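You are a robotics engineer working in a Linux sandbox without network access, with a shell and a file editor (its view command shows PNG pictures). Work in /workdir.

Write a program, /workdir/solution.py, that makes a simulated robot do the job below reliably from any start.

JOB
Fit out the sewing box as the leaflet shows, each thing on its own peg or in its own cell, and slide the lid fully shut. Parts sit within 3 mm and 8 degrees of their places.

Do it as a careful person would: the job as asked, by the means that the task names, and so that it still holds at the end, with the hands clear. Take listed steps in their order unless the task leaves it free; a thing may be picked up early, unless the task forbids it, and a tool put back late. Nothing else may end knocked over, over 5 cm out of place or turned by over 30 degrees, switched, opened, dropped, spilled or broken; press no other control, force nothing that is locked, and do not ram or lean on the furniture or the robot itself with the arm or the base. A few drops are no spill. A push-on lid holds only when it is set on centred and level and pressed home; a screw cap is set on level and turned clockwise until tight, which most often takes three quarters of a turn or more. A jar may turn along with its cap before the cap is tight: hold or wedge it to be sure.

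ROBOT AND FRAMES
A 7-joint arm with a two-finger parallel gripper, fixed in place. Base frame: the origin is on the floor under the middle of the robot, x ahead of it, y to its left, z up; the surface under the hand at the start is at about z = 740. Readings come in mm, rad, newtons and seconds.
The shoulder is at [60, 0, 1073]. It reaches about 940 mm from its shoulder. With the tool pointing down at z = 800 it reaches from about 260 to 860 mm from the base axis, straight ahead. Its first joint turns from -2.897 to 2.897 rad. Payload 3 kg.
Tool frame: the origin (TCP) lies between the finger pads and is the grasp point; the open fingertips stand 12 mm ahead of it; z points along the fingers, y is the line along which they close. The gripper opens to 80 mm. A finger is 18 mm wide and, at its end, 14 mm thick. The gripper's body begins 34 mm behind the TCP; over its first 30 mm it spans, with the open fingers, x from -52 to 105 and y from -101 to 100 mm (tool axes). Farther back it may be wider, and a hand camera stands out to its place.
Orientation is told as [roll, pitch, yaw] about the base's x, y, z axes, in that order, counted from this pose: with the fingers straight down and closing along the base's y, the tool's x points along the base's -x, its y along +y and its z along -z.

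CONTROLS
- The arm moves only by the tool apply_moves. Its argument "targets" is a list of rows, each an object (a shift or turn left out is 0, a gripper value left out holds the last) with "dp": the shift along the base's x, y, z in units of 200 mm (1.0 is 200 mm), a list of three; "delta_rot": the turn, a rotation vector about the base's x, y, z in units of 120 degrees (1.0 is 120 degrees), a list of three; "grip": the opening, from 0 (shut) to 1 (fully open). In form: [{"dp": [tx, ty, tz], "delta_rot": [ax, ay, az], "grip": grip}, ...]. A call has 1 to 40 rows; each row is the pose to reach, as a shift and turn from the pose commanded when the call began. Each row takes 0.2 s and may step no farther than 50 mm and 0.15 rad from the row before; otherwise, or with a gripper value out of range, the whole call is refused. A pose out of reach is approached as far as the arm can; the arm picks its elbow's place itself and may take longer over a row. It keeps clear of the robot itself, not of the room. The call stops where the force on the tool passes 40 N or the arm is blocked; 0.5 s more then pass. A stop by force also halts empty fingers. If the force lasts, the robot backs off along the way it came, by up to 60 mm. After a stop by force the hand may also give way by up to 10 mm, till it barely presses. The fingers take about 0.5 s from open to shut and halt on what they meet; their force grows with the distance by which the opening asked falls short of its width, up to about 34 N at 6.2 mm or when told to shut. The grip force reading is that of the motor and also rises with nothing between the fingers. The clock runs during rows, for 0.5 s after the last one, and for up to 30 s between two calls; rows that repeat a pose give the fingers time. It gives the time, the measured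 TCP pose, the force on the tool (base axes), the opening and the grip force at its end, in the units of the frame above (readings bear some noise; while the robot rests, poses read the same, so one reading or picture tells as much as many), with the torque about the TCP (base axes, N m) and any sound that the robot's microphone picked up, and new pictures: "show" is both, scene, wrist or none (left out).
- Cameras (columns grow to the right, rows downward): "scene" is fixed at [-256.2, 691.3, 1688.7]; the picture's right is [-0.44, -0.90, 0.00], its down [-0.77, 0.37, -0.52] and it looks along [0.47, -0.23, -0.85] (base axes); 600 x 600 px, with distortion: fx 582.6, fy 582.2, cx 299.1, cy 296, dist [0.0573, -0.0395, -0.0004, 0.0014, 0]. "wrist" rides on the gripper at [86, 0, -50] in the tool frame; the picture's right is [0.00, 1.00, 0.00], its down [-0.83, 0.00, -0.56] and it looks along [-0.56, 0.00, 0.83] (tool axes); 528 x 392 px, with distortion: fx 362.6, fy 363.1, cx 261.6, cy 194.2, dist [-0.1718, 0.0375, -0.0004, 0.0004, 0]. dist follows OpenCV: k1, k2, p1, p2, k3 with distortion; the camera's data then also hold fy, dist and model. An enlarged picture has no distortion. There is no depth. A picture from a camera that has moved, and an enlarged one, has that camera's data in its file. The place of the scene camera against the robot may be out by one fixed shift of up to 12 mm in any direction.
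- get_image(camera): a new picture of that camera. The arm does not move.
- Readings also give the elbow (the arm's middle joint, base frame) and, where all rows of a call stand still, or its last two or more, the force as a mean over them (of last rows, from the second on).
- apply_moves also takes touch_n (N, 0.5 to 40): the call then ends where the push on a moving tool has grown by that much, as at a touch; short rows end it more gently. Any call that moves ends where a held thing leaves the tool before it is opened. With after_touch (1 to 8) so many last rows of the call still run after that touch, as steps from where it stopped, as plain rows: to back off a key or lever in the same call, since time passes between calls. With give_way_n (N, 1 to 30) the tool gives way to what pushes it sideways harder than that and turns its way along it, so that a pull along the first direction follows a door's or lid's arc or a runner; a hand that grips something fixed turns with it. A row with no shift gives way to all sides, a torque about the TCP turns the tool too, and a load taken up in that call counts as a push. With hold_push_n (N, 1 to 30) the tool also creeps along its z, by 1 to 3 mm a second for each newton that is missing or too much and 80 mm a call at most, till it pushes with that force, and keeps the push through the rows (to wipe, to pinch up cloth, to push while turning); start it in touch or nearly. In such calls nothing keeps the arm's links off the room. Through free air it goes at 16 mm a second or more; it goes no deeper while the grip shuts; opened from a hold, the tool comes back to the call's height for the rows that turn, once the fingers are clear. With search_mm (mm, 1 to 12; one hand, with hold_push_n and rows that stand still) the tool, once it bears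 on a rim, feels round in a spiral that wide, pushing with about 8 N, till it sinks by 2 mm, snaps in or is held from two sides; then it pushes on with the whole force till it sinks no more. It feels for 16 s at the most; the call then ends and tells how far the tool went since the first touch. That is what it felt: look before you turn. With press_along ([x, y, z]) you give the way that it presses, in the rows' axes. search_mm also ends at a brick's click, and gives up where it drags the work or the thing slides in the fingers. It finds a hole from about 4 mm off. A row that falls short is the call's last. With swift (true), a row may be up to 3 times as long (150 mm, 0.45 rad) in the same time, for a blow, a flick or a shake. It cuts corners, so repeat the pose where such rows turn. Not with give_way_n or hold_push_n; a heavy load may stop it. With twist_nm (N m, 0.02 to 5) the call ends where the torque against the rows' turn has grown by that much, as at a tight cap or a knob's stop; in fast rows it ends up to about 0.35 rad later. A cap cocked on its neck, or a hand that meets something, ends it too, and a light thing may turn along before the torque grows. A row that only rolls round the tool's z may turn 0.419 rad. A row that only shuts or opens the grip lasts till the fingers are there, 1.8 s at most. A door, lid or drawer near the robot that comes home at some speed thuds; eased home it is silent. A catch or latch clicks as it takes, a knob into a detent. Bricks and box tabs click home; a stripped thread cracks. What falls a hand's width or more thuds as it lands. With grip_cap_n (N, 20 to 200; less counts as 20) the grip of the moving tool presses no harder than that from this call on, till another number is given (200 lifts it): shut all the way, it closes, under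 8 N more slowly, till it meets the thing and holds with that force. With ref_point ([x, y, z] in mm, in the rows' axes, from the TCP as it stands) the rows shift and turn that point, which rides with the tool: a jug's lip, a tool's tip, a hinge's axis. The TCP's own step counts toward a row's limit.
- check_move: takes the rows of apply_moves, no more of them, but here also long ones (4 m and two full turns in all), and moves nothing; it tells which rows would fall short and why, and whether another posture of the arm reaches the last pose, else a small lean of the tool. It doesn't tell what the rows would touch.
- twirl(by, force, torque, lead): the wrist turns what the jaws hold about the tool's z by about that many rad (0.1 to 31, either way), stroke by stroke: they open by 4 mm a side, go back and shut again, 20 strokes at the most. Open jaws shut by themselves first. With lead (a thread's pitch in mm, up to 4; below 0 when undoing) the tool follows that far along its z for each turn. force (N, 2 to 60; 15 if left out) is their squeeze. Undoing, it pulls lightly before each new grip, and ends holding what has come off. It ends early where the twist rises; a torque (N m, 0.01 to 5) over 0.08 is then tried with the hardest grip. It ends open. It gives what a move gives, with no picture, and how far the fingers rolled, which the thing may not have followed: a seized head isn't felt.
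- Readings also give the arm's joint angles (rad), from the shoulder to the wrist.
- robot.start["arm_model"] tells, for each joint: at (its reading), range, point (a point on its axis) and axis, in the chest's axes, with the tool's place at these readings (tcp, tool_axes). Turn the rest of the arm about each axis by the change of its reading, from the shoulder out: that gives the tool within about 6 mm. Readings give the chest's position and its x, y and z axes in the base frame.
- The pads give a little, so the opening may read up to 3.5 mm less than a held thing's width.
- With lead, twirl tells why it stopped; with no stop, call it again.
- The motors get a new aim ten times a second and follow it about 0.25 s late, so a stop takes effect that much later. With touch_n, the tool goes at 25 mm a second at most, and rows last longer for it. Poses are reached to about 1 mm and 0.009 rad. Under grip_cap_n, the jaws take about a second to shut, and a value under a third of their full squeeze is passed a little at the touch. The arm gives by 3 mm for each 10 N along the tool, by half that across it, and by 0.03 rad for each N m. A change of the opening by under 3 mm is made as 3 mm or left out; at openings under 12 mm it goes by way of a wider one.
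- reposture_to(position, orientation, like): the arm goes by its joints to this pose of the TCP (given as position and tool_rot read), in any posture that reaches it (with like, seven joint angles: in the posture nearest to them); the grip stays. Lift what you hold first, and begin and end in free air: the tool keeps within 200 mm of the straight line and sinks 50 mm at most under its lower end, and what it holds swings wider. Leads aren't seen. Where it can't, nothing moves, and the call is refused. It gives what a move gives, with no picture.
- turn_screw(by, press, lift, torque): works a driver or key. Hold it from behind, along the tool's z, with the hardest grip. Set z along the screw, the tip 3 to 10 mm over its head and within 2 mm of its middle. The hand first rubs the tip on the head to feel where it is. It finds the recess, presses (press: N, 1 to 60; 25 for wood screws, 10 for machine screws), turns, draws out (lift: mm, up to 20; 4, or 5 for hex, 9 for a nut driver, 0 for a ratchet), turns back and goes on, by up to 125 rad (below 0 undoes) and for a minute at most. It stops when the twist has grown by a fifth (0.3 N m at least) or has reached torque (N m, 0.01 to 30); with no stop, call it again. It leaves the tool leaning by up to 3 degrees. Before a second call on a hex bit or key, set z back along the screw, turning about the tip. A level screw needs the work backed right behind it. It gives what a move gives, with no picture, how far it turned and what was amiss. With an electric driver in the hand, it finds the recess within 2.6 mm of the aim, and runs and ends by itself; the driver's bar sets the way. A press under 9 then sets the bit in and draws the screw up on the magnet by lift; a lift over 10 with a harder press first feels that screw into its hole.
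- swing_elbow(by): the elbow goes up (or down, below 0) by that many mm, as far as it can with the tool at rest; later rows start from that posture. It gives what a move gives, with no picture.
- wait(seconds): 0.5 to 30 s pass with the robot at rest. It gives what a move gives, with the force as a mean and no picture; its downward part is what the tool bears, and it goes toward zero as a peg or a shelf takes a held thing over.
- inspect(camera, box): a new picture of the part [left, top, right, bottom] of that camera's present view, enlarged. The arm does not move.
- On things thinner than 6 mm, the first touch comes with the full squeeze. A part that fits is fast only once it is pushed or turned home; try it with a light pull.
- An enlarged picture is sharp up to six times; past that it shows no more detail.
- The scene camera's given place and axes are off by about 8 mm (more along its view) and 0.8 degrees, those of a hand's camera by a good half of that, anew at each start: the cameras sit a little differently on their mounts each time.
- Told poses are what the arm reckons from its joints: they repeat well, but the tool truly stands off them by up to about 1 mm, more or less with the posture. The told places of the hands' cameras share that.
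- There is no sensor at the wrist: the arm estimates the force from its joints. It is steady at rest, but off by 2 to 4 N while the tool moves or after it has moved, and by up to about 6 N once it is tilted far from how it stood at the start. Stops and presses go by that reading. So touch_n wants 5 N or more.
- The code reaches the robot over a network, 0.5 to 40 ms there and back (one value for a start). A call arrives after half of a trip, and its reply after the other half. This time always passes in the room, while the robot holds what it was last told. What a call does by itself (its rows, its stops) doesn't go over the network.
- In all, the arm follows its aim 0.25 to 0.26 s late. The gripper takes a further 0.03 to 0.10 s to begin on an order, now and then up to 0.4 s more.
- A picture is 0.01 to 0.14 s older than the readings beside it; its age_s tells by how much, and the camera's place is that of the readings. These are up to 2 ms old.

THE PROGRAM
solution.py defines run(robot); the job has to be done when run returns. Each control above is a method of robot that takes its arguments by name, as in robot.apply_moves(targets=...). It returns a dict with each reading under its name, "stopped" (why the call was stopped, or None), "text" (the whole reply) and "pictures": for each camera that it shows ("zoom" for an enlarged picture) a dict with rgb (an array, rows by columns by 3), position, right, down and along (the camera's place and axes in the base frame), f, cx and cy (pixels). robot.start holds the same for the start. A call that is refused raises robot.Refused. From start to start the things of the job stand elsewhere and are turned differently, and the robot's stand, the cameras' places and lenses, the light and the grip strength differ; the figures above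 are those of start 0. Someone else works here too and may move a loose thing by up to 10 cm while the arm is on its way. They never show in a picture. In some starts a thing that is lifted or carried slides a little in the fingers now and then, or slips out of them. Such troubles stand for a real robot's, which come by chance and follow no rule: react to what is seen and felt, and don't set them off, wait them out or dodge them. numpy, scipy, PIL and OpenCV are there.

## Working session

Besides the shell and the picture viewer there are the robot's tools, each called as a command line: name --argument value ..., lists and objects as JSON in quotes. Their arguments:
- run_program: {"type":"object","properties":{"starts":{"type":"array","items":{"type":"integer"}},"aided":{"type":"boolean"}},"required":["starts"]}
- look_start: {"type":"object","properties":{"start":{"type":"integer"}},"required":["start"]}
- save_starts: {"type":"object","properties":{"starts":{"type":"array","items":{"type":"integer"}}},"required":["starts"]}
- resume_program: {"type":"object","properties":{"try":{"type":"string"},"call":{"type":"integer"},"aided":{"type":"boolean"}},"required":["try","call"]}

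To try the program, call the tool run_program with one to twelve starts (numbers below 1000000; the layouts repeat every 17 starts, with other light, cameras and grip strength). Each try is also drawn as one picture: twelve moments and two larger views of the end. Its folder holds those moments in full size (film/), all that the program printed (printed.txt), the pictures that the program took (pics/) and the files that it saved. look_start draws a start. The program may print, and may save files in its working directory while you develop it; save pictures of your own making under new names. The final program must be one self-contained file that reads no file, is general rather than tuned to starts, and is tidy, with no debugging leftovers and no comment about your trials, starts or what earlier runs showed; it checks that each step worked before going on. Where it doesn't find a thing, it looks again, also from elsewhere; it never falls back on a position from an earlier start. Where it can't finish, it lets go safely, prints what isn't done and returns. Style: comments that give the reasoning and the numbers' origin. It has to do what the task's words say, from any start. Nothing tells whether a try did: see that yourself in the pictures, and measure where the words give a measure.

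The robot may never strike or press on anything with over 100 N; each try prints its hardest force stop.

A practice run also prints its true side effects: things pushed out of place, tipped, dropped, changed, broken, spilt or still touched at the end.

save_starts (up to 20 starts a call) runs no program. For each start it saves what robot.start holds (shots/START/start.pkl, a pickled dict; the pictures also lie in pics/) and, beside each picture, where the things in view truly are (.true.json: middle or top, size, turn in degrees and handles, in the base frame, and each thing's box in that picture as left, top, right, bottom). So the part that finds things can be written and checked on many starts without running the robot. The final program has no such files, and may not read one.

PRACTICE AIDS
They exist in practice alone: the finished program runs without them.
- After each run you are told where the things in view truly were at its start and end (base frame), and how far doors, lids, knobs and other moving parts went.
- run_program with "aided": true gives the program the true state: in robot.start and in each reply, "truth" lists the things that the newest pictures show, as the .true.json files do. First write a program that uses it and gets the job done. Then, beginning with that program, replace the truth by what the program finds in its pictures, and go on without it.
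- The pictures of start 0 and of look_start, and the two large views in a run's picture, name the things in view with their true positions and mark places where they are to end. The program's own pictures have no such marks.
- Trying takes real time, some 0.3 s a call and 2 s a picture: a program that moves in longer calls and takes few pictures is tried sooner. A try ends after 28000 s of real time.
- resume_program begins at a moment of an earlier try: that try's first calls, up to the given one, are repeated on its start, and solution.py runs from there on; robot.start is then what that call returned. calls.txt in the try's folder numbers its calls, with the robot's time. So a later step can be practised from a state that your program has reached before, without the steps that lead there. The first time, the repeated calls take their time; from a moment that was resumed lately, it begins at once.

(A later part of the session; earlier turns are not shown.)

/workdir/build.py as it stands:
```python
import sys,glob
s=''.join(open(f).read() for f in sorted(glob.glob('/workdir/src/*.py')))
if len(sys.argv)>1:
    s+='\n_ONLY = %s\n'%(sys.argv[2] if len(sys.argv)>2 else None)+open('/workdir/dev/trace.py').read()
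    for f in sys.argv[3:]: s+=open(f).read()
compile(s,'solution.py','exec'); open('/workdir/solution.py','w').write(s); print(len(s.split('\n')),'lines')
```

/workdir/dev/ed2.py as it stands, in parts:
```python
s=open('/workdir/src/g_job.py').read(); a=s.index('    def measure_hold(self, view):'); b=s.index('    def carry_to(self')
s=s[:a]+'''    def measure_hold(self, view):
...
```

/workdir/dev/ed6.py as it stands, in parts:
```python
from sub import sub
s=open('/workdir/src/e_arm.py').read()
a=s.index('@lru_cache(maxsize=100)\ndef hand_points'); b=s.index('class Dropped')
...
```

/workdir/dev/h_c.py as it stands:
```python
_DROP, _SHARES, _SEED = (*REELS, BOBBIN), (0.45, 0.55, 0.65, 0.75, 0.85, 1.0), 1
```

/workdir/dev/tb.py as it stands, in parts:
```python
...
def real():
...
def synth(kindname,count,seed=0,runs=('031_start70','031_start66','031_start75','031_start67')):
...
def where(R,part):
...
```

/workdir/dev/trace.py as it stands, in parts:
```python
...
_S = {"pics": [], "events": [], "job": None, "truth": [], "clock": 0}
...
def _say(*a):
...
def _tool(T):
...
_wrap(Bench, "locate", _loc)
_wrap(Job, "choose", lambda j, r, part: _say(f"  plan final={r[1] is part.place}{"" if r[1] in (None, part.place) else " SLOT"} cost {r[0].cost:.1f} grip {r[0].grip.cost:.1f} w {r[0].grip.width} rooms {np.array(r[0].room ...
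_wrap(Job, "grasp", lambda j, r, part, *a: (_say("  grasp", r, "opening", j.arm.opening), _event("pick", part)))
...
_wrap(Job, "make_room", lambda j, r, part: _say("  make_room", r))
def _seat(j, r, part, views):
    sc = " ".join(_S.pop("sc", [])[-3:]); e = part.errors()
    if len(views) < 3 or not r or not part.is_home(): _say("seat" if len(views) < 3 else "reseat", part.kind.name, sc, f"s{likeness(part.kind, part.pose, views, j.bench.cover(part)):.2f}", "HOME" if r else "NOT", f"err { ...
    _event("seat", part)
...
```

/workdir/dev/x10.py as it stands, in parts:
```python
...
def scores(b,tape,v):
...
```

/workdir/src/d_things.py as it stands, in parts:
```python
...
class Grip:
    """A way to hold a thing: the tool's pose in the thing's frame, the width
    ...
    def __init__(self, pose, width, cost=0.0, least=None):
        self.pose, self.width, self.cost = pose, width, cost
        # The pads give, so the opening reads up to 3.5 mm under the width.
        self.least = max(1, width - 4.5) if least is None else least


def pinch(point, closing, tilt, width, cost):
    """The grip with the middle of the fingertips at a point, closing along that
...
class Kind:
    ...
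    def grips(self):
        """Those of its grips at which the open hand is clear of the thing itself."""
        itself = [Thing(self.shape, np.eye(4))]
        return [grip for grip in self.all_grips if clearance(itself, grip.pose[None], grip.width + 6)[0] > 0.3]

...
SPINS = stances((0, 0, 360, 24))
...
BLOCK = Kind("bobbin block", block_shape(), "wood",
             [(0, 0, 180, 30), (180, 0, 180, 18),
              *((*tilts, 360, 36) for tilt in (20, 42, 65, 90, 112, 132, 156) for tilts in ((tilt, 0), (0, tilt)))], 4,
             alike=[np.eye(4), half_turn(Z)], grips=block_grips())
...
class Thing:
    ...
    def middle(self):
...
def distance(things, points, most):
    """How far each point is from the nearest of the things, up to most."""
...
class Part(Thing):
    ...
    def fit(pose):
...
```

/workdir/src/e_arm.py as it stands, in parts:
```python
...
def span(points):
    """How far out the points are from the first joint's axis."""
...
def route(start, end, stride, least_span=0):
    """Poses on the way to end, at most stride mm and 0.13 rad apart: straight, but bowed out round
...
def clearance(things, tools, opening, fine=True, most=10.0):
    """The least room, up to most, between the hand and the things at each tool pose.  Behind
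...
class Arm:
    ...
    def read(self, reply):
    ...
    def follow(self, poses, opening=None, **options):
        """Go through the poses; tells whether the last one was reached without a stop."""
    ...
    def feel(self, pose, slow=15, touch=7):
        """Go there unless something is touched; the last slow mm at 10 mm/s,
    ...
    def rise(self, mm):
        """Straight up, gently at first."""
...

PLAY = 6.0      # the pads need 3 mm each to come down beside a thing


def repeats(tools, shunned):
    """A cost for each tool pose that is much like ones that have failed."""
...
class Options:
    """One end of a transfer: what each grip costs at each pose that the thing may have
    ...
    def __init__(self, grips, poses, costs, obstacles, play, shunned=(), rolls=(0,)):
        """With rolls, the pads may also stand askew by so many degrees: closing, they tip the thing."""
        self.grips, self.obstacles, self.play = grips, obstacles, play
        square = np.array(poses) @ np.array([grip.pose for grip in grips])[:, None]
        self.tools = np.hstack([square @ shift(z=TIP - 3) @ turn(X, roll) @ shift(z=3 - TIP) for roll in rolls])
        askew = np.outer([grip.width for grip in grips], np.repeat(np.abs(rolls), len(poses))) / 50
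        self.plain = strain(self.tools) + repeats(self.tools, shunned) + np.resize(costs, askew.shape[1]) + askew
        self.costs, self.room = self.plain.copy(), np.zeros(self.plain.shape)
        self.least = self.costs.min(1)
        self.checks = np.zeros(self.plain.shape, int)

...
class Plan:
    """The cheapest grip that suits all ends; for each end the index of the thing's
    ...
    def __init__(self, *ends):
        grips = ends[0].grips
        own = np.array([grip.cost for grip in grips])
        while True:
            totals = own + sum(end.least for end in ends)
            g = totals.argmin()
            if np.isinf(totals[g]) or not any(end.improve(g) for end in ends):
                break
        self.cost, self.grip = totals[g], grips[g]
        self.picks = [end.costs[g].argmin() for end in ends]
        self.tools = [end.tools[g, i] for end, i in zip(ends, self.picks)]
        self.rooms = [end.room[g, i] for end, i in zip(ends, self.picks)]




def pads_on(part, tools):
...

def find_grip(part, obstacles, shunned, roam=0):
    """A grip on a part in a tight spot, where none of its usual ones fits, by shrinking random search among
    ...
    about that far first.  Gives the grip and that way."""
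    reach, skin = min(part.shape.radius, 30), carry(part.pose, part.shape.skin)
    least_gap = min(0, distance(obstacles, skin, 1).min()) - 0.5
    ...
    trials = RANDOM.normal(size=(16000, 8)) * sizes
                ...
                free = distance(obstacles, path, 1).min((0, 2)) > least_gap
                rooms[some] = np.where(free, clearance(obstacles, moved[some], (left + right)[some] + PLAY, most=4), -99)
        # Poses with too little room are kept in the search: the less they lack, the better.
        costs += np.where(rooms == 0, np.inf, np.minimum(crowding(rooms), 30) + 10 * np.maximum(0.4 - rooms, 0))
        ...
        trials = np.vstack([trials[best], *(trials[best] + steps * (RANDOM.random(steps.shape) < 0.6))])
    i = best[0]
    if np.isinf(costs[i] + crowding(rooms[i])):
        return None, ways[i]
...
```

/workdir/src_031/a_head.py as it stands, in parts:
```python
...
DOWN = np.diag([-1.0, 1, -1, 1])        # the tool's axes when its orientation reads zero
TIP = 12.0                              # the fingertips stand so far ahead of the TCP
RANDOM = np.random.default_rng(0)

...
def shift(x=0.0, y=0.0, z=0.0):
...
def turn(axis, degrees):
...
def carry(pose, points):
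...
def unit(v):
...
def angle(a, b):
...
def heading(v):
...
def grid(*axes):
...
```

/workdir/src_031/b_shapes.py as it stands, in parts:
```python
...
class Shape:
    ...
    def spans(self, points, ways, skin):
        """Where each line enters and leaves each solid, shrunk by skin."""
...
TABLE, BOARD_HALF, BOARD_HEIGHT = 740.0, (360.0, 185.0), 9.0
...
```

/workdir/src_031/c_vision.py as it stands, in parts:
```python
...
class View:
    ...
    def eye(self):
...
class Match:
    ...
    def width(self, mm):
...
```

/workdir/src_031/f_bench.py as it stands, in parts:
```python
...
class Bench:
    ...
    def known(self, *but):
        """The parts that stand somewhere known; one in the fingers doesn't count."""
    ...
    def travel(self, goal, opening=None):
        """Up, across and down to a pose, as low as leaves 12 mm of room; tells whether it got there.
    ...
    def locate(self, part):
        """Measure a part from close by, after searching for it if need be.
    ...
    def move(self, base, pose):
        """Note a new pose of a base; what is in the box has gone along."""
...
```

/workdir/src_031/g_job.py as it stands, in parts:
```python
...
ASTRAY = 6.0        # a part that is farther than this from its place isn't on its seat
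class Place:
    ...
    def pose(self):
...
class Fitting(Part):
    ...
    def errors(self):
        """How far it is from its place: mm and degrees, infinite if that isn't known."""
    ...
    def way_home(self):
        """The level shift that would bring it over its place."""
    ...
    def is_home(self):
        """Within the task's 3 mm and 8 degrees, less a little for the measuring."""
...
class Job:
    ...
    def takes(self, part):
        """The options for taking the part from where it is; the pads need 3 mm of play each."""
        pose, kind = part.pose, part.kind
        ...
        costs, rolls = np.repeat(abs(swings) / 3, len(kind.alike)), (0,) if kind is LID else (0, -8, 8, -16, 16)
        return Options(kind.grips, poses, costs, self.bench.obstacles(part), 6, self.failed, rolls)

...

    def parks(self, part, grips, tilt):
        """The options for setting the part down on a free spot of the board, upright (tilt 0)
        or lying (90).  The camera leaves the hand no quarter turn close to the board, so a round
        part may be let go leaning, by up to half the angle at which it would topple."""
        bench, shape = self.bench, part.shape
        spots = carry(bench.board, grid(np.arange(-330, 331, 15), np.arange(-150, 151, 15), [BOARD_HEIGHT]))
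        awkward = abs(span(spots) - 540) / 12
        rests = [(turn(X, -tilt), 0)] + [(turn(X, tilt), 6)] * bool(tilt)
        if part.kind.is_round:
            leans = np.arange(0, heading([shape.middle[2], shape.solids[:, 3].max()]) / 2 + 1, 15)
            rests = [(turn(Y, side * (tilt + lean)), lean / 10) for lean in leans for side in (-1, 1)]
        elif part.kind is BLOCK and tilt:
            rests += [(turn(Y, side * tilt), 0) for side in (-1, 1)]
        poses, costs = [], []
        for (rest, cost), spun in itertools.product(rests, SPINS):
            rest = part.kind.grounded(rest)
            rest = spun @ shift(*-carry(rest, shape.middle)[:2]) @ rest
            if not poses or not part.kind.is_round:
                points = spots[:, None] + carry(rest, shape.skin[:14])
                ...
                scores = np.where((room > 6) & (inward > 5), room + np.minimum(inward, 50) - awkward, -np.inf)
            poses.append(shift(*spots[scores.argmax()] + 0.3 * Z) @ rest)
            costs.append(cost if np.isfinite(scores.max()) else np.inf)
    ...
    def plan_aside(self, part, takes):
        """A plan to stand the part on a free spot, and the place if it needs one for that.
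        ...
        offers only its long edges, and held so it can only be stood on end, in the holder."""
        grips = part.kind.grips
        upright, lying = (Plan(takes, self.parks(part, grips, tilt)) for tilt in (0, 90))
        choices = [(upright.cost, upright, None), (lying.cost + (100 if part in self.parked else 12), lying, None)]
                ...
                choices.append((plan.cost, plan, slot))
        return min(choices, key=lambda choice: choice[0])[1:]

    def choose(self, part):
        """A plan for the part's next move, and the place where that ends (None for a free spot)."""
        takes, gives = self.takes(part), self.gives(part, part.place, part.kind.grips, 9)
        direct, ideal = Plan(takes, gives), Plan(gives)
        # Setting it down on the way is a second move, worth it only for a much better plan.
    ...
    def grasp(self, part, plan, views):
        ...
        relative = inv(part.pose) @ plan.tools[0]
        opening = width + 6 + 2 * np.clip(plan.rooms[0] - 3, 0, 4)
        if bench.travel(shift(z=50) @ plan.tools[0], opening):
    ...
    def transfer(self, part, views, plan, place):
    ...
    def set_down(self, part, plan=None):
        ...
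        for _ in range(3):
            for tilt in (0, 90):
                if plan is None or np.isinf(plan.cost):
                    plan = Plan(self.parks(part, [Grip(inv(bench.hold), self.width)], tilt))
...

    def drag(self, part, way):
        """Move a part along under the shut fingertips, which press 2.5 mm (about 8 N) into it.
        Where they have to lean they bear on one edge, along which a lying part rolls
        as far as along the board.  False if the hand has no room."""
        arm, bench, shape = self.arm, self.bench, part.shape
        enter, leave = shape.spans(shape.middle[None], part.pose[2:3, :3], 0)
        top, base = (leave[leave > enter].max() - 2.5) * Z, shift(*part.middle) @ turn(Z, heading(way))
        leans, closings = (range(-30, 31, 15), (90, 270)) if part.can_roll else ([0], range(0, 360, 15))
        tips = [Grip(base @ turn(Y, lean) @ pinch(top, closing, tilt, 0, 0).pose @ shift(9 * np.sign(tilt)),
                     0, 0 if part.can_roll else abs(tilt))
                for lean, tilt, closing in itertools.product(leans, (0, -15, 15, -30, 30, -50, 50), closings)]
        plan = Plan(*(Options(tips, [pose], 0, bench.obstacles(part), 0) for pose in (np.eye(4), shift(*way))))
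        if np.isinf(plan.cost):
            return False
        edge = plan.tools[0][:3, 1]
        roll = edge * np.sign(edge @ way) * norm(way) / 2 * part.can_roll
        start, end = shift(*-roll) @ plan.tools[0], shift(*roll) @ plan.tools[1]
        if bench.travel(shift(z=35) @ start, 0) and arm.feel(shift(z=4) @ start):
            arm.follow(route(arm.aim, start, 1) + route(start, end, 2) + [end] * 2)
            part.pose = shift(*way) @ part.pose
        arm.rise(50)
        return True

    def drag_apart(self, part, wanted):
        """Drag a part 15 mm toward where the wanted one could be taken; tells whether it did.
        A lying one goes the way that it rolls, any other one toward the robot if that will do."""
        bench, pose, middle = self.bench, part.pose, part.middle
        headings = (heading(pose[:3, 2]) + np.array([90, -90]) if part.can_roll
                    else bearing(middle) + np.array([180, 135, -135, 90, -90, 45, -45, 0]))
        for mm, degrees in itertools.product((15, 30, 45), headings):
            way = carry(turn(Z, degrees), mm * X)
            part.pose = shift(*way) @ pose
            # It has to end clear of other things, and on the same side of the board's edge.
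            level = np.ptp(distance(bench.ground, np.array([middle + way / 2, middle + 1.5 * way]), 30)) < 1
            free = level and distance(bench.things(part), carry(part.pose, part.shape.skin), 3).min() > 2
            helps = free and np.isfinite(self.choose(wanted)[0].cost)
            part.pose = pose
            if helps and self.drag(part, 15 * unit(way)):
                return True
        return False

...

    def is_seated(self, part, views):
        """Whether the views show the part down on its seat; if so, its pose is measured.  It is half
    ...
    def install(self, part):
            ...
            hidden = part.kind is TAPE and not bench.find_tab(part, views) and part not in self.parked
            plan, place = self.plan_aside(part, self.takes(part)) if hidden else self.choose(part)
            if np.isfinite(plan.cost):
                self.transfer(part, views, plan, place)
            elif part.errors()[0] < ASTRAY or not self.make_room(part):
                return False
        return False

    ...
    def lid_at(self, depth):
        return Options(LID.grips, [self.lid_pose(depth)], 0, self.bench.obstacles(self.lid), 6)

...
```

```bash
cd /workdir/dev && cat > ed7.py <<'EOF'
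from sub import sub
import re
E,G,D='/workdir/src/e_arm.py','/workdir/src/g_job.py','/workdir/src/d_things.py'
def rep(f,a,b):
    s=open(f).read(); assert s.count(a)==1,(s.count(a),a); open(f,'w').write(s.replace(a,b))
def between(f,a,b,new):
    s=open(f).read(); i=s.index(a); j=s.index(b,i); open(f,'w').write(s[:i]+new+s[j:])
rep(D,"grip.width + 6)[0]","grip.width + PLAY)[0]")
rep(E,"PLAY = 6.0      # the pads need 3 mm each to come down beside a thing\n\n\n","")
rep('/workdir/src/a_head.py',"RANDOM =","PLAY = 6.0                              # the pads need 3 mm each to come down beside a thing\nRANDOM =")
rep(E,'''"""With rolls, the pads may also stand askew by so many degrees: closing, they tip the thing."""''',
 '''"""With rolls, the pads may also stand askew by so many degrees: closing, they tip
        the thing.  But the higher pad may miss a wide thing that is barely reached."""''')
rep(E,'''        askew = np.outer([grip.width for grip in grips], np.repeat(np.abs(rolls), len(poses))) / 50
''','''        risks = [grip.width * (1 + grip.cost / 2) / 50 for grip in grips]
        askew = np.outer(risks, np.repeat(np.abs(rolls), len(poses)))
''')
rep(E,"self.picks)]\n\n\n\n\ndef pads_on","self.picks)]\n\n\ndef pads_on")
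between(E,"def find_grip(","    reach, skin",'''def find_grip(part, obstacles, shunned, roam):
    """A grip on a part in a tight spot, by shrinking random search among all poses of the hand; its cost is
    infinite if none fits.  The part may be thought dragged by about roam mm first.  Gives the grip and that way."""
''')
s=open(E).read(); i=s.index("    i = best[0]\n")
open(E,'w').write(s[:i]+'''    clear = (rooms[best] > 0.4) & (clearance([part], tools[best], (left + right)[best] + PLAY) > 0.3)
    i, cost = best[clear.argmax()], 0 if clear.any() else np.inf
    return Grip(inv(part.pose) @ tools[i], left[i] + right[i], cost + costs[i], 0.4 * inside[i]), ways[i]
''')
rep(G,'''from where it is; the pads need 3 mm of play each."""''','''from where it is by its usual grips."""''')
rep(G,"self.bench.obstacles(part), 6, self.failed, rolls)","self.bench.obstacles(part), PLAY, self.failed, rolls)")
rep(G,"self.bench.obstacles(self.lid), 6)","self.bench.obstacles(self.lid), PLAY)")
rep(G,"opening = width + 6 + 2","opening = width + PLAY + 2")
rep(G,'''                # The pads give, so the opening reads up to 3.5 mm under the width.
                if max(1, width - 4.5) < arm.opening''','''                if plan.grip.least < arm.opening''')
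between(G,"    def parks(self","            rest = part.kind.grounded",'''    def parks(self, part, grips, tilt):
        """The options for setting the part down on a free spot of the board: upright (tilt 0), lying (90),
        or as the upright hand holds it (None).  The camera leaves the hand no quarter turn close to the
        board, so a round part may be let go leaning, by up to half the angle at which it would topple."""
        bench, shape, gap = self.bench, part.shape, 0.3
        spots = carry(bench.board, grid(np.arange(-330, 331, 15), np.arange(-150, 151, 15), [BOARD_HEIGHT]))
        awkward = abs(span(spots) - 540) / 12
        if tilt is None:        # the fingertips may then reach lower than the part
            rests, gap = [(DOWN @ inv(grips[0].pose), 0)], 4
        elif part.kind.is_round:
            leans = np.arange(0, heading([shape.middle[2], shape.solids[:, 3].max()]) / 2 + 1, 15)
            rests = [(turn(Y, side * (tilt + lean)), lean / 10) for lean in leans for side in (-1, 1)]
        else:
            rests = [(turn(X, -tilt), 0)] + [(turn(X, tilt), 6)] * bool(tilt)
            rests += [(turn(Y, side * tilt), 0) for side in (-1, 1) if tilt and part.kind is BLOCK]
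        poses, costs = [], []
        for (rest, cost), spun in itertools.product(rests, SPINS):
''')
rep(G,"spots[scores.argmax()] + 0.3 * Z","spots[scores.argmax()] + gap * Z")
rep(G,'''        grips = part.kind.grips
        upright, lying''','''        grips = takes.grips
        upright, lying''')
rep(G,'''        return min(choices, key=lambda choice: choice[0])[1:]

    def choose(self, part):
        """A plan for the part's next move, and the place where that ends (None for a free spot)."""
        takes, gives = self.takes(part), self.gives(part, part.place, part.kind.grips, 9)
''','''        if len(grips) == 1:
            plan = Plan(takes, self.parks(part, grips, None))
            choices.append((plan.cost + 200, plan, None))
        return min(choices, key=lambda choice: choice[0])[1:]

    def choose(self, part, takes):
        """A plan for the part's next move, and the place where that ends (None for a free spot)."""
        gives = self.gives(part, part.place, takes.grips, 9)
''')
rep(G,"            for tilt in (0, 90):\n                if plan is None","            for tilt in (0, 90, None):\n                if plan is None")
between(G,"    def drag(self","    def is_seated",'''    def drag(self, part, way):
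        """Move a part along under the shut fingertips, which press 2.5 mm (about 8 N) into it; False if the
        hand has no room.  A lying part rolls along their face as far as along the floor.  They may be off
        its middle, or lean and bear on one edge, as long as it stays under them."""
        arm, bench, shape, axis = self.arm, self.bench, part.shape, part.pose[:3, 2]
        enter, leave = shape.spans(shape.middle[None], part.pose[2:3, :3], 0)
        top, base = (leave[leave > enter].max() - 2.5) * Z, shift(*part.middle) @ turn(Z, heading(axis) + 90)
        leans, closings = (range(-30, 31, 15), range(0, 360, 90)) if part.can_roll else ([0], range(0, 360, 15))
        bearings = [(0, x) for x in (0, -4, 4, -8, 8)] + [(tilt, 9 * np.sign(tilt)) for tilt in (-15, 15, -30, 30, -50, 50)]
        starts, ends = [], []
        for lean, closing, (tilt, x), y in itertools.product(leans, closings, bearings, (0, -5, 5, -10, 10)):
            face = base @ turn(Y, lean)
            tool = face @ pinch(top, closing, tilt, 0, 0).pose @ shift(x, y)
            roll = face[:3, 0] * (base[:3, 0] @ way) / 2 * part.can_roll
            if (abs(roll @ tool[:3, :2]) + np.abs([x, y]) < (9.1, 14)).all():
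                cost = np.hypot(x, y) / 2 + (0 if part.can_roll else abs(tilt))
                starts.append(Grip(shift(*-roll) @ tool, 0, cost))
                ends.append(Grip(shift(*way + roll) @ tool, 0))
        plan = Plan(*(Options(tips, [np.eye(4)], 0, bench.obstacles(part), 0) for tips in (starts, ends)))
        if np.isinf(plan.cost):
            return False
        start, end = plan.tools
        if bench.travel(shift(z=35) @ start, 0) and arm.feel(shift(z=4) @ start):
            arm.follow(route(arm.aim, start, 1) + route(start, end, 2) + [end] * 2)
            part.pose = shift(*way) @ part.pose
        else:
            self.failed.append(start)
        arm.rise(50)
        return True

    def advance(self, part, views, aside):
        """Make the part's next move, to a free spot if aside is true; False if there is none.
        Where its usual grips don't fit, or barely (a good one costs under 10), any other will do
        to get it to a free spot.  Failing that it is dragged toward where one would fit."""
        takes, obstacles = self.takes(part), self.bench.obstacles(part)
        plan, place = self.plan_aside(part, takes) if aside else self.choose(part, takes)
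        doubt = np.inf if np.isinf(plan.cost) else part.kind.is_round * (Plan(takes).cost + 3 * len(self.failed))
        if doubt > 18:
            grip, _ = find_grip(part, obstacles, self.failed, 0)
            other = self.plan_aside(part, Options([grip], [part.pose], 0, obstacles, PLAY))
            if np.isfinite(other[0].cost) and grip.cost < doubt:
                (plan, place), doubt = other, grip.cost + 3 * len(self.failed)
        if doubt > 22:
            grip, way = find_grip(part, obstacles, self.failed, 15)
            ways = [unit(way) * min(norm(way), mm) for mm in (18, 10)]
            if grip.cost + 6 < doubt and norm(way) > 2 and any(self.drag(part, step) for step in ways):
                return True
        if np.isfinite(plan.cost):
            self.transfer(part, views, plan, place)
        return np.isfinite(plan.cost)

    def make_room(self, part):
        """Move a loose neighbour away from a part that the hand can't get at; False if there is none to move."""
        def gap(other):
            return distance([part], carry(other.pose, other.shape.skin), 100).min()

        loose = [other for other in self.bench.known(part) if other in self.steps and not other.is_home()]
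        for other in sorted(loose, key=gap):
            if gap(other) < 60 and (views := self.bench.locate(other)) and self.advance(other, views, True):
                self.bench.locate(other)
                return True
        return False

''')
rep(G,'''            plan, place = self.plan_aside(part, self.takes(part)) if hidden else self.choose(part)
            if np.isfinite(plan.cost):
                self.transfer(part, views, plan, place)
            elif part.errors()[0] < ASTRAY or not self.make_room(part):
                return False
''','''            mm, degrees = part.errors()
            in_cell = mm < 20 and degrees < 7 and not part.place.guided
            if not (in_cell and self.drag(part, part.way_home()) or self.advance(part, views, hidden)
                    or mm > ASTRAY and self.make_room(part)):
                return False
''')
T='/workdir/dev/trace.py'
rep(T,'''    if len(views) < 3 or not r''','''    if part.pose is None: _say("seat NONE", part.kind.name)
    elif len(views) < 3 or not r''')
rep(T,'lambda j, r, part: _say(f"  plan final','lambda j, r, part, *a: _say(f"  plan final')
rep(T,'''def _seat(''','''_fg = find_grip
def find_grip(part, obstacles, shunned, roam):
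    g, way = _fg(part, obstacles, shunned, roam)
    _say(f"  search roam {roam} cost {g.cost:.1f} w {g.width:.1f} least {g.least:.1f} way {way @ _S['job'].box.pose[:3, :3]}", _tool(part.pose @ g.pose)); return g, way
def _seat(''')
EOF
python3 ed7.py && cd .. && python3 build.py && awk 'length>120{print FILENAME": "FNR}' src/*.py; cat dev/dr.py; cat dev/sm.py; grep -l make_room runs/*/trace.txt
```

```text
2435 lines
src/e_arm.py: 303
src/g_job.py: 341
import sys,re,glob
def sh(l):
    l=re.sub(r'\s+',' ',l).replace('[ ','[').replace(' ]',']'); return l
for f in sorted(glob.glob(f'/workdir/runs/{sys.argv[1]}/trace.txt')):
    L=open(f).read().split('\n'); print('==',f.split('/')[-2])
    for i,l in enumerate(L):
        if 'HOOK' in l:
            out=[re.search(r'p\d+',l).group(0)+' '+l.split('drop ')[1][:3]]; n=0
            for m in L[i+1:]:
                if 'HOOK' in m: break
                m=sh(m)
                if '] locate' in m and 'locate box' not in m:
                    k=re.search(r'(\[[^\]]*\]) (tilt \d+) yaw (-?\d+)',m[12:]); e=re.search(r'est-true (\[[^\]]*\]) tilt (\d+)',m)
                    out.append('L'+m.split('locate ')[1][:3]+(k.group(1)+k.group(2)[4:]+'/'+k.group(3) if k else 'NONE' if 'NONE' in m else 'HOME')+('!' if e and max(abs(float(x)) for x in e.group(1)[1:-1].split())>4 else ''))
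                elif 'plan' in m:
                    c=re.search(r'cost (\S+)',m).group(1)
                    if not out[-1].startswith('c'): out.append('c'+c)
                elif 'grasp' in m: out.append('G+' if 'True' in m else 'G-')
                elif 'drag' in m and out[-1]!='D-': out.append('D+' if 'True' in m else 'D-')
                elif 'make_room' in m: out.append('R+' if 'True' in m else 'R-'); 
                elif '] seat' in m: out.append('HOME' if 'HOME' in m else 'not')
                if out[-1] in('HOME','R-') or 'HOME' in out[-1] or 'NONE' in out[-1] or len(out)>12: break
            print(' '.join(out))
import sys,re,glob
def short(l):
    l=re.sub(r'stopped in row (\d+): the force on the tool changed.*?lies on the r',r'touch r\1',l); l=re.sub(r'\s+',' ',l); l=l.replace('[ ','[').replace(' ]',']').replace('est-true','e').replace('off home','').replace('final=','')
    return l[:200]
def vec(l,key): return [float(x) for x in re.search(re.escape(key)+r' *\[([^\]]*)\]',l).group(1).split()]
for d in sys.argv[1:]:
  for f in sorted(glob.glob(f'/workdir/runs/{d}/trace.txt')):
    L=open(f).read().split('\n'); print('==',f.split('/')[-2]); i=0; ok=[]
    while i<len(L):
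        b=L[i:i+8]; b=[x for x in b]; n=6
        if len(b)>1 and '  tab ' in b[1]: b.pop(1); n+=1
        k=[j for j,x in enumerate(b[:6]) if 'track' in x and 'True' in x]
        for j in k[::-1]: b.pop(j); n+=1
        if len(b)>=6 and 'locate' in b[0] and 'final=True' in b[1] and 'grasp True' in b[2] and ' hold ' in b[3] and 'let go' in b[4] and 'HOME' in b[5]:
            mv=max(map(abs,vec(b[3],'moved'))); sc=lambda l:max(map(float,re.findall(r'(?:fit|find| s)(0\.\d\d)',l)[-2:])); err=float(re.search(r'err (\S+)',b[5]).group(1))
            et=max(map(abs,vec(b[3],'est-true'))) if 'est-true' in b[3] else 0
            if mv<1.6 and et<2 and err<2.5:
                ok.append(f"{b[0].split('locate ')[1][:3]} {sc(b[0])*100:.0f}/{sc(b[5])*100:.0f} {err}"); i+=n; continue
        if ok: print('   ok:',', '.join(ok)); ok=[]
        l=L[i]; i+=1
        if l and not any(w in l for w in ('grasp True','stock box')) and not ('watch' in l and max(map(abs,vec(l,'watch')))<2): print(short(l))
runs/017_start43/trace.txt
runs/019_start48/trace.txt
runs/019_start50/trace.txt
runs/026_start50/trace.txt
runs/028_start51/trace.txt
runs/028_start53/trace.txt
runs/028_start55/trace.txt
runs/028_start58/trace.txt
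runs/030_start38/trace.txt
runs/032_start34/trace.txt
runs/032_start36/trace.txt
runs/032_start41/trace.txt
runs/032_start49/trace.txt
```

```bash
cd /workdir/dev && cat > ed8.py <<'EOF'
exec(open('ed7.py').read().split('rep(D,')[0])
rep(G,'''            in_cell = mm < 20 and degrees < 7 and not part.place.guided
''','''            in_cell = 2 < norm(part.way_home()) and mm < 20 and degrees < 7 and not part.place.guided
''')
rep(G,'''        plan = Plan(*(Options(tips, [np.eye(4)], 0, bench.obstacles(part), 0) for tips in (starts, ends)))
''','''        plan = Plan(*(Options(tips, [np.eye(4)], 0, bench.obstacles(part), 0, self.failed) for tips in (starts, ends)))
''')
rep(G,'''        bearings = [(0, x) for x in (0, -4, 4, -8, 8)] + [(tilt, 9 * np.sign(tilt)) for tilt in (-15, 15, -30, 30, -50, 50)]
''','''        bearings = [(0, x) for x in range(-8, 9, 4)] + [(s * tilt, s * 9) for tilt in (15, 30, 50) for s in (-1, 1)]
''')
rep(E,'''                rooms[some] = np.where(free, clearance(obstacles, moved[some], (left + right)[some] + PLAY, most=4), -99)
''','''                room = clearance(obstacles, moved[some], (left + right)[some] + PLAY, most=4)
                rooms[some] = np.where(free, room, -99)
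''')
EOF
python3 ed8.py; cat > z6.py <<'EOF'
from tb import *
import tb, sys
gen=real() if sys.argv[1]=='real' else synth(sys.argv[1],int(sys.argv[2]),int(sys.argv[3]) if len(sys.argv)>3 else 0)
G=Job.advance.__globals__; fg=G['find_grip']; log=[]
def spy(part,o,s,roam):
    g,way=fg(part,o,s,roam); log.append(f"r{roam}:c{g.cost:.0f}"+(f" {(way@R.b.box.pose[:3,:3])[:2].round().astype(int)}" if roam else '')); return g,way
G['find_grip']=spy
for name,R,part in gen:
    j=R.job; t=time.time(); log.clear(); j.failed=[]
    j.transfer=lambda part,views,plan,place: log.append(f"T c{plan.cost:.0f} {'home' if place else 'park t%.0f'%angle((plan.tools[1]@inv(plan.grip.pose))[:3,2],Z)}")
    def trav(goal,o=None): log.append(f"DRAG tilt {angle(goal[:3,2],-Z):.0f}"); return False
    R.b.travel=trav; j.arm.rise=lambda mm:None
    r=j.advance(part,[],False)
    print(name,part.kind.name[:3],where(R,part),*log,'' if r else 'NONE',f'{time.time()-t:.0f}s',flush=True)
EOF
(OMP_NUM_THREADS=1 timeout 550 python3 z6.py reel 16 > /tmp/o2.txt 2>&1 &) ; OMP_NUM_THREADS=1 timeout 560 python3 z6.py real; sleep 5; cat /tmp/o2.txt
```

```text
34:35 pin [58 52 30] t42 h168 r0:c4 T c15 park t0  23s
34:44 ora [-22 32 26] t52 h-171 r0:c6 T c10 park t55  25s
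34:71 pur [94 34 44] t61 h86 T c13 park t15  1s
numpy/_core/numeric.py:995: RuntimeWarning: invalid value encountered in multiply
  return multiply(a.ravel()[:, newaxis], b.ravel()[newaxis, :], out)
Traceback (most recent call last):
  File "/workdir/dev/z6.py", line 13, in <module>
    r=j.advance(part,[],False)
  File "<string>", line 2190, in advance
  File "<string>", line 1966, in plan_aside
  File "<string>", line 1966, in <genexpr>
  File "<string>", line 1389, in __init__
  File "<string>", line 1389, in <genexpr>
  File "<string>", line 1372, in improve
  File "<string>", line 1238, in clearance
  File "<string>", line 902, in distance
ValueError: zero-size array to reduction operation minimum which has no identity
numpy/_core/numeric.py:995: RuntimeWarning: invalid value encountered in multiply
  return multiply(a.ravel()[:, newaxis], b.ravel()[newaxis, :], out)
Traceback (most recent call last):
  File "/workdir/dev/z6.py", line 13, in <module>
    r=j.advance(part,[],False)
  File "<string>", line 2190, in advance
  File "<string>", line 1966, in plan_aside
  File "<string>", line 1966, in <genexpr>
  File "<string>", line 1389, in __init__
  File "<string>", line 1389, in <genexpr>
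  File "<string>", line 1372, in improve
  File "<string>", line 1238, in clearance
  File "<string>", line 902, in distance
ValueError: zero-size array to reduction operation minimum which has no identity
```

```bash
cd /workdir/dev && cat > ed8.py <<'EOF'
exec(open('ed7.py').read().split('rep(D,')[0])
rep(G,'''            other = self.plan_aside(part, Options([grip], [part.pose], 0, obstacles, PLAY))
            if np.isfinite(other[0].cost) and grip.cost < doubt:
                (plan, place), doubt = other, grip.cost + 3 * len(self.failed)
''','''            if grip.cost < doubt:
                other = self.plan_aside(part, Options([grip], [part.pose], 0, obstacles, PLAY))
                if np.isfinite(other[0].cost):
                    (plan, place), doubt = other, grip.cost + 3 * len(self.failed)
''')
EOF
python3 ed8.py; (OMP_NUM_THREADS=1 timeout 550 python3 z6.py reel 16 > /tmp/o2.txt 2>&1 &) ; OMP_NUM_THREADS=1 timeout 560 python3 z6.py real; sleep 5; cat /tmp/o2.txt
```

```text
34:35 pin [58 52 30] t42 h168 r0:c4 T c15 park t0  22s
34:44 ora [-22 32 26] t52 h-171 r0:c6 T c10 park t55  27s
34:71 pur [94 34 44] t61 h86 T c13 park t15  1s
34:202 bob [ 92 -36 11] t0 h-124 r0:cinf r15:c9 [-13   9] DRAG tilt 0  59s
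36:37 pin [114 -5 67] t0 h107 T c12 home  1s
36:46 ora [17 45 19] t90 h-58 r0:c13 T c28 park t105  27s
36:53 gre [-20 35 18] t90 h-175 r0:c14 T c24 park t84  26s
36:64 pur [57 53 30] t39 h174 r0:c8 T c24 park t15  23s
36:123 bob [-98 -10 11] t0 h-147 r0:cinf r15:c25 [  2 -12] DRAG tilt 0  62s
38:39 pin [-54 32 23] t0 h142 T c14 home  1s
41:37 pin [-19 50 30] t62 h27 r0:c10 T c16 park t65  15s
41:44 ora [ 66 -50 18] t90 h104 r0:cinf r15:c8 [-20   6] DRAG tilt 0  50s
41:51 gre [117 21 66] t0 h-116 T c5 home  0s
41:150 pur [60 39 18] t90 h106 r0:c26 r15:c19 [-10   7] T c43 park t90  41s
41:208 bob [ 1 -54 30] t0 h-146 r0:c16 T c28 park t0  23s
41:245 bob [ 26 -52 33] t90 h3 r0:c10 T c16 park t95  22s
43:35 pin [-61 41 23] t0 h151 T c15 home  1s
43:46 ora [82 -4 23] t0 h168 r0:c5 T c8 park t0  21s
43:66 gre [94 50 48] t37 h32 T c12 park t15  1s
43:112 bob [ 23 -23 33] t90 h-107 T c13 park t90  5s
49:35 pin [49 49 43] t35 h42 T c20 home  1s
49:79 bob [ 71 -50 11] t0 h-156 r0:c15 T c26 park t0  24s
49:86 bob [ 93 -53 16] t23 h13 r0:cinf r15:c11 [-4 30] DRAG tilt 0  46s
reel1 pur [96 -3 23] t0 h9 r0:cinf r15:c6 [ -4 -20] DRAG tilt 0  48s
reel2 gre [ 16 -42 23] t0 h-56 r0:c7 T c12 park t0  25s
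reel3 gre [-59 -4 23] t0 h17 r0:c30 r15:c6 [-12 -17] DRAG tilt 0  45s
reel4 pin [ 71 -34 19] t90 h-74 r0:c14 T c20 park t101  23s
reel5 pur [ 0 -8 23] t0 h8 T c5 home  1s
reel6 ora [ 69 -19 23] t0 h-72 T c6 home  1s
reel7 pur [ 66 -42 19] t90 h-166 r0:c11 T c17 park t83  25s
reel8 gre [ 76 -33 23] t0 h-111 T c5 home  0s
reel9 ora [ 59 -22 23] t0 h16 T c5 home  0s
reel10 pur [-61 -23 23] t0 h-102 T c4 home  1s
reel11 ora [-57 -2 23] t0 h-88 r0:cinf r15:c6 [  1 -20] DRAG tilt 0  50s
reel12 ora [-11 -36 19] t90 h-51 r0:c5 T c9 park t91  23s
reel13 pur [57 52 23] t0 h16 T c14 home  1s
reel14 ora [ 85 -17 23] t0 h-102 r0:c3 T c4 park t0  23s
reel15 pin [21 53 23] t0 h-32 T c14 park t0  1s
reel16 pur [ 88 -32 19] t90 h115 r0:c12 T c16 park t90  24s
```

```bash
cd /workdir && python3 build.py dev "[0,1,2,3,4,5,6,7,8,9,10,11,12]" dev/h_drop.py dev/h_c.py
```

```text
2562 lines
```

run_program --starts '[34,36,41,49]' --aided true

```text
start 34: the program ran to its end; ended at 877 s after 464 calls; force stops 0; side effects: none; picture: runs/033_start34/film.png
truly, at the start (base frame, mm): walnut sewing box middle [352.0, 571.0, 778.0], turned -45.0 degrees; long divider middle [45.0, 808.0, 757.0], turned -136.0 degrees; short divider middle [147.0, 719.0, 772.0], turned 45.0 degrees; short divider middle [183.0, 684.0, 772.0], turned 45.0 degrees; pink silk reel middle [584.0, 426.0, 766.0], turned -177.0 degrees; orange silk reel middle [483.0, 467.0, 766.0], turned 160.0 degrees; green silk reel middle [521.0, 532.0, 766.0], turned 132.0 degrees; purple silk reel middle [556.0, 488.0, 766.0], turned 133.0 degrees; brass thimble middle [694.0, 485.0, 750.0], turned -154.0 degrees; bobbin block middle [44.0, 526.0, 763.0], turned -111.0 degrees; cream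 bobbin middle [477.0, 342.0, 755.0], turned -30.0 degrees; cream bobbin middle [364.0, 229.0, 755.0], turned -158.0 degrees; cream bobbin middle [277.0, 282.0, 755.0], turned 14.0 degrees; cream bobbin middle [321.0, 257.0, 755.0], turned 167.0 degrees; red pincushion middle [-68.0, 618.0, 767.0], turned -21.0 degrees; round tape measure middle [465.0, 176.0, 758.0], turned 50.0 degrees
truly, at the end (base frame, mm): walnut sewing box middle [350.0, 571.0, 778.0], turned -44.0 degrees; long divider middle [358.0, 580.0, 771.0], turned -44.0 degrees; short divider middle [304.0, 577.0, 771.0], turned -134.0 degrees; short divider middle [358.0, 525.0, 771.0], turned 46.0 degrees; pink silk reel middle [320.0, 661.0, 771.0], turned 150.0 degrees; orange silk reel middle [350.0, 631.0, 771.0], turned 28.0 degrees; green silk reel middle [380.0, 601.0, 771.0], turned 119.0 degrees; purple silk reel middle [410.0, 572.0, 771.0], turned -57.0 degrees; brass thimble middle [440.0, 543.0, 780.0], turned -170.0 degrees; bobbin block middle [330.0, 551.0, 768.0], turned 136.0 degrees; cream bobbin middle [354.0, 554.0, 778.0], turned -115.0 degrees; cream bobbin middle [305.0, 548.0, 778.0], turned 112.0 degrees; cream bobbin middle [328.0, 526.0, 778.0], turned -74.0 degrees; cream bobbin middle [333.0, 575.0, 778.0], turned 155.0 degrees; round tape measure middle [465.0, 176.0, 758.0], turned 50.0 degrees; clear sliding lid middle [225.0, 439.0, 760.0], turned -45.0 degrees
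Done: all parts are in place and the lid is shut.

start 36: the program ran to its end; ended at 1245 s after 574 calls; force stops 0; side effects: none; picture: runs/033_start36/film.png
truly, at the start (base frame, mm): walnut sewing box middle [460.0, 531.0, 778.0], turned -45.0 degrees; long divider middle [190.0, 725.0, 766.0], turned -115.0 degrees; short divider middle [257.0, 681.0, 772.0], turned 45.0 degrees; short divider middle [292.0, 646.0, 772.0], turned 45.0 degrees; pink silk reel middle [601.0, 341.0, 766.0], turned 157.0 degrees; orange silk reel middle [786.0, 407.0, 757.0], turned 26.0 degrees; green silk reel middle [634.0, 424.0, 766.0], turned -128.0 degrees; purple silk reel middle [649.0, 475.0, 766.0], turned -148.0 degrees; brass thimble middle [737.0, 471.0, 750.0], turned 13.0 degrees; bobbin block middle [156.0, 537.0, 763.0], turned -154.0 degrees; cream bobbin middle [270.0, 540.0, 755.0], turned -18.0 degrees; cream bobbin middle [535.0, 257.0, 755.0], turned 69.0 degrees; cream bobbin middle [372.0, 210.0, 749.0], turned -43.0 degrees; cream bobbin middle [534.0, 364.0, 755.0], turned 71.0 degrees; red pincushion middle [66.0, 630.0, 767.0], turned 153.0 degrees; round tape measure middle [421.0, 259.0, 758.0], turned 40.0 degrees
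truly, at the end (base frame, mm): walnut sewing box middle [461.0, 531.0, 778.0], turned -45.0 degrees; long divider middle [470.0, 540.0, 771.0], turned -45.0 degrees; short divider middle [415.0, 538.0, 771.0], turned -135.0 degrees; short divider middle [467.0, 485.0, 771.0], turned 45.0 degrees; pink silk reel middle [432.0, 620.0, 771.0], turned 12.0 degrees; orange silk reel middle [462.0, 591.0, 771.0], turned 32.0 degrees; green silk reel middle [491.0, 561.0, 771.0], turned 170.0 degrees; purple silk reel middle [521.0, 532.0, 771.0], turned -90.0 degrees; brass thimble middle [550.0, 502.0, 780.0], turned -18.0 degrees; bobbin block middle [442.0, 512.0, 768.0], turned 137.0 degrees; cream bobbin middle [418.0, 509.0, 778.0], turned 92.0 degrees; cream bobbin middle [444.0, 536.0, 778.0], turned -165.0 degrees; cream bobbin middle [440.0, 487.0, 778.0], turned -156.0 degrees; cream bobbin middle [467.0, 515.0, 778.0], turned -50.0 degrees; round tape measure middle [421.0, 259.0, 758.0], turned 40.0 degrees; clear sliding lid middle [333.0, 400.0, 760.0], turned -45.0 degrees
Done: all parts are in place and the lid is shut.

start 41: the program ran to its end; ended at 858 s after 474 calls; force stops 0; side effects: none; picture: runs/033_start41/film.png
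truly, at the start (base frame, mm): walnut sewing box middle [814.0, 121.0, 778.0], turned -93.0 degrees; long divider middle [785.0, 401.0, 766.0], turned -89.0 degrees; short divider middle [713.0, 400.0, 772.0], turned 0.0 degrees; short divider middle [713.0, 350.0, 772.0], turned 0.0 degrees; pink silk reel middle [900.0, -99.0, 757.0], turned 61.0 degrees; orange silk reel middle [800.0, -195.0, 766.0], turned -55.0 degrees; green silk reel middle [816.0, -56.0, 766.0], turned -139.0 degrees; purple silk reel middle [755.0, -71.0, 766.0], turned 156.0 degrees; brass thimble middle [862.0, -38.0, 750.0], turned 130.0 degrees; bobbin block middle [505.0, 357.0, 763.0], turned -14.0 degrees; cream bobbin middle [550.0, -218.0, 750.0], turned -154.0 degrees; cream bobbin middle [509.0, -93.0, 755.0], turned -137.0 degrees; cream bobbin middle [570.0, -102.0, 755.0], turned -87.0 degrees; cream bobbin middle [470.0, -3.0, 751.0], turned 39.0 degrees; red pincushion middle [645.0, 493.0, 767.0], turned -176.0 degrees; round tape measure middle [474.0, -153.0, 757.0], turned 168.0 degrees
truly, at the end (base frame, mm): walnut sewing box middle [814.0, 122.0, 778.0], turned -93.0 degrees; long divider middle [827.0, 121.0, 771.0], turned -93.0 degrees; short divider middle [785.0, 87.0, 771.0], turned -3.0 degrees; short divider middle [789.0, 161.0, 771.0], turned -3.0 degrees; pink silk reel middle [862.0, 204.0, 771.0], turned 87.0 degrees; orange silk reel middle [859.0, 162.0, 771.0], turned -112.0 degrees; green silk reel middle [857.0, 120.0, 771.0], turned 66.0 degrees; purple silk reel middle [855.0, 77.0, 771.0], turned 20.0 degrees; brass thimble middle [852.0, 36.0, 780.0], turned -132.0 degrees; bobbin block middle [786.0, 124.0, 768.0], turned -93.0 degrees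; cream bobbin middle [767.0, 110.0, 778.0], turned 50.0 degrees; cream bobbin middle [805.0, 107.0, 778.0], turned 155.0 degrees; cream bobbin middle [806.0, 139.0, 778.0], turned -178.0 degrees; cream bobbin middle [768.0, 141.0, 778.0], turned 45.0 degrees; red pincushion middle [645.0, 493.0, 767.0], turned -176.0 degrees; round tape measure middle [474.0, -153.0, 757.0], turned 168.0 degrees
Done: all parts are in place and the lid is shut.

start 49: the program ran to its end; ended at 1086 s after 540 calls; force stops 0; side effects: none; picture: runs/033_start49/film.png
truly, at the start (base frame, mm): walnut sewing box middle [651.0, 50.0, 778.0], turned -90.0 degrees; long divider middle [690.0, 333.0, 766.0], turned 92.0 degrees; short divider middle [613.0, 300.0, 772.0], turned 0.0 degrees; short divider middle [613.0, 250.0, 772.0], turned 0.0 degrees; pink silk reel middle [712.0, -107.0, 766.0], turned 49.0 degrees; orange silk reel middle [774.0, -33.0, 757.0], turned -168.0 degrees; green silk reel middle [776.0, -153.0, 757.0], turned -105.0 degrees; purple silk reel middle [850.0, -238.0, 757.0], turned 136.0 degrees; brass thimble middle [735.0, -233.0, 759.0], turned 36.0 degrees; bobbin block middle [410.0, 244.0, 763.0], turned -47.0 degrees; cream bobbin middle [462.0, -241.0, 755.0], turned 95.0 degrees; cream bobbin middle [499.0, -199.0, 755.0], turned 17.0 degrees; cream bobbin middle [426.0, -216.0, 755.0], turned -80.0 degrees; cream bobbin middle [458.0, -295.0, 755.0], turned -132.0 degrees; red pincushion middle [472.0, 330.0, 767.0], turned 7.0 degrees; round tape measure middle [380.0, -321.0, 755.0], turned -57.0 degrees
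truly, at the end (base frame, mm): walnut sewing box middle [652.0, 52.0, 778.0], turned -90.0 degrees; long divider middle [664.0, 52.0, 771.0], turned -90.0 degrees; short divider middle [624.0, 14.0, 771.0], turned 0.0 degrees; short divider middle [624.0, 88.0, 771.0], turned 0.0 degrees; pink silk reel middle [694.0, 136.0, 771.0], turned 154.0 degrees; orange silk reel middle [694.0, 94.0, 771.0], turned 172.0 degrees; green silk reel middle [695.0, 52.0, 771.0], turned -156.0 degrees; purple silk reel middle [695.0, 10.0, 771.0], turned 112.0 degrees; brass thimble middle [696.0, -32.0, 780.0], turned -108.0 degrees; bobbin block middle [625.0, 52.0, 768.0], turned 93.0 degrees; cream bobbin middle [607.0, 36.0, 778.0], turned -64.0 degrees; cream bobbin middle [643.0, 68.0, 778.0], turned -132.0 degrees; cream bobbin middle [645.0, 38.0, 778.0], turned -4.0 degrees; cream bobbin middle [605.0, 66.0, 778.0], turned 128.0 degrees; red pincushion middle [472.0, 330.0, 767.0], turned 7.0 degrees; round tape measure middle [380.0, -321.0, 755.0], turned -57.0 degrees
Done: all parts are in place and the lid is shut.
```

```bash
cd /workdir && sed -i "s/                elif 'grasp' in m/                elif 'search' in m: out.append('S'+re.search(r'roam (\\\\d+)',m).group(1)+':'+re.search(r'cost (\\\\S+)',m).group(1))\n                elif 'grasp' in m/; s/len(out)>12/len(out)>24/" dev/dr.py && python3 dev/dr.py '033_*'; grep -h "STOP\|end cpu" runs/033_*/trace.txt | cut -c1-60,130-220
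```

```text
== 033_start34
p35 pin Lpin[55.1 53.2 22.8] 0/60 c23.2 G+ HOME
p46 ora Lora[-32. 30.1 23.2] 0/45 c6.2 G+ HOME
p57 gre Lgre[100.3 75. 76.4] 0/30 c3.0 G+ HOME
p71 pur Lpur[170.6 114.4 4.] 90/60 c31.2 S0:2.9 G+ Lpur[214.1 16.9 12.5] 90/-26 c15.5 G+ Lpur[214.9 17.6 17.8] 0/-15 c3.0 G+ HOME
p102 bob Lbob[63.6 -98.4 6.2] 0/135 c16.6 G+ HOME
p113 bob Lbob[171.4 -53.9 6.6] 0/150 c12.9 G+ HOME
p124 bob HOME
p129 bob HOME
== 033_start36
p39 pin Lpin[90.9 -15.4 17.] 90/43 cinf S0:32.5 S15:9.9 D+ Lpin[86.5 -24.3 17.9] 90/43 c13.5 G+ Lpin[271.8 -41. 13.7] 90/-90 c8.3 G+ Lpin[282.5 -53.5 17.6] 0/90 c12.3 G+ HOME
p60 ora Lora[25.1 43.8 18.2] 90/141 cinf S0:7.5 G+ Lora[271. -40. 13.2] 90/90 c8.7 G+ Lora[282.7 -53.1 17.9] 0/90 c3.0 G+ HOME
p81 gre HOME
p86 pur Lpur[58.7 52.8 29.8] 44/44 cinf S0:5.4 G+ Lpur[283.2 -57.5 17.2] 0/15 c3.0 G+ HOME
p113 bob HOME
p118 bob HOME
p123 bob Lbob[-46.8 -50.4 14.7] 90/44 cinf S0:inf S15:7.6 D+ Lbob[-58. -43.1 10.8] 180/30 cinf S0:inf S15:25.5 D+ Lbob[-64.6 -25.1 11.1] 180/30 c39.9 S0:19.8 G+ Lbob[270.6 -148.6 6.1] 180/-71 c14.2 G+ HOME
p149 bob Lbob[297.4 -175.8 9.9] 90/-94 c10.1 G+ Lbob[272.9 -149.9 6.3] 0/90! c14.6 G+ HOME
== 033_start41
p38 pin HOME
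p43 ora Lora[135.8 23.3 18.] 0/-15 c7.6 G+ HOME
p54 gre Lgre[58.3 33.6 22.4] 0/45 c15.4 G+ HOME
p70 pur Lpur[169.2 -66. 17.5] 0/15 c3.8 G+ HOME
p101 bob HOME
p106 bob Lbob[104.3 -127.4 6.1] 0/120 c15.7 G+ HOME
p117 bob Lbob[252.2 -219.4 6.8] 0/-60 c17.4 G+ HOME
p128 bob Lbob[199. -172.8 6.] 0/-60 c20.6 G+ HOME
== 033_start49
p35 pin HOME
p40 ora Lora[33.9 90.8 17.6] 0/-0 c3.5 G+ HOME
p55 gre Lgre[58.3 46. 18.4] 90/78 cinf S0:18.7 G+ Lgre[210.9 -58.3 12.4] 90/114 c10.7 G+ Lgre[215.1 -57.5 17.5] 0/-75 c3.0 G+ HOME
p74 pur Lpur[166.4 119.2 8.5] 0/15 c3.0 G+ HOME
p106 bob Lbob[54.2 -53.9 11.6] 0/60 cinf S0:inf S15:11.7 D+ Lbob[65.8 -40.4 11.1] 0/60 cinf S0:8.3 G+ Lbob[211.4 -74.8 6.6] 0/30 c14.4 G+ HOME
p123 bob HOME
p128 bob Lbob[165. -120.8 6.4] 0/45 c16.6 G+ HOME
p139 bob Lbob[91.3 -95.1 7.4] 12/1 c7.6 G+ Lbob[283. -105.3 6.2] 0/-75 c16.3 G+ HOME
[878s p134] end cpu 185s mem 496 MB
[1245s p164] end cpu 398s mem 535 MB
[142s p26]    STOP stopped in row 3: the force on the tool c [786.6, 160.9, 817.4] [-0.8, -1.4, 0.4] 4.1 []
[418s p76]    STOP stopped in row 15: the force on the tool  [851.7, 78.2, 818.9] [0.3, -0.5, 1.2] 24.6 []
[424s p77]    STOP stopped in row 17: the force on the tool  [851.9, 78.0, 818.7] [1.9, -3.2, -0.7] 24.6 []
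[431s p78]    STOP stopped in row 17: the force on the tool  [851.9, 79.2, 819.2] [1.4, -1.8, 0.8] 24.5 []
[437s p79]    STOP stopped in row 17: the force on the tool  [851.7, 77.1, 818.8] [1.0, -0.9, 1.2] 24.5 []
[858s p139] end cpu 139s mem 408 MB
[556s p91]    STOP stopped in row 8: the held thing left the5] [-1.4, 0.8, -0.9] 0.0 []
[1086s p154] end cpu 294s mem 922 MB
```

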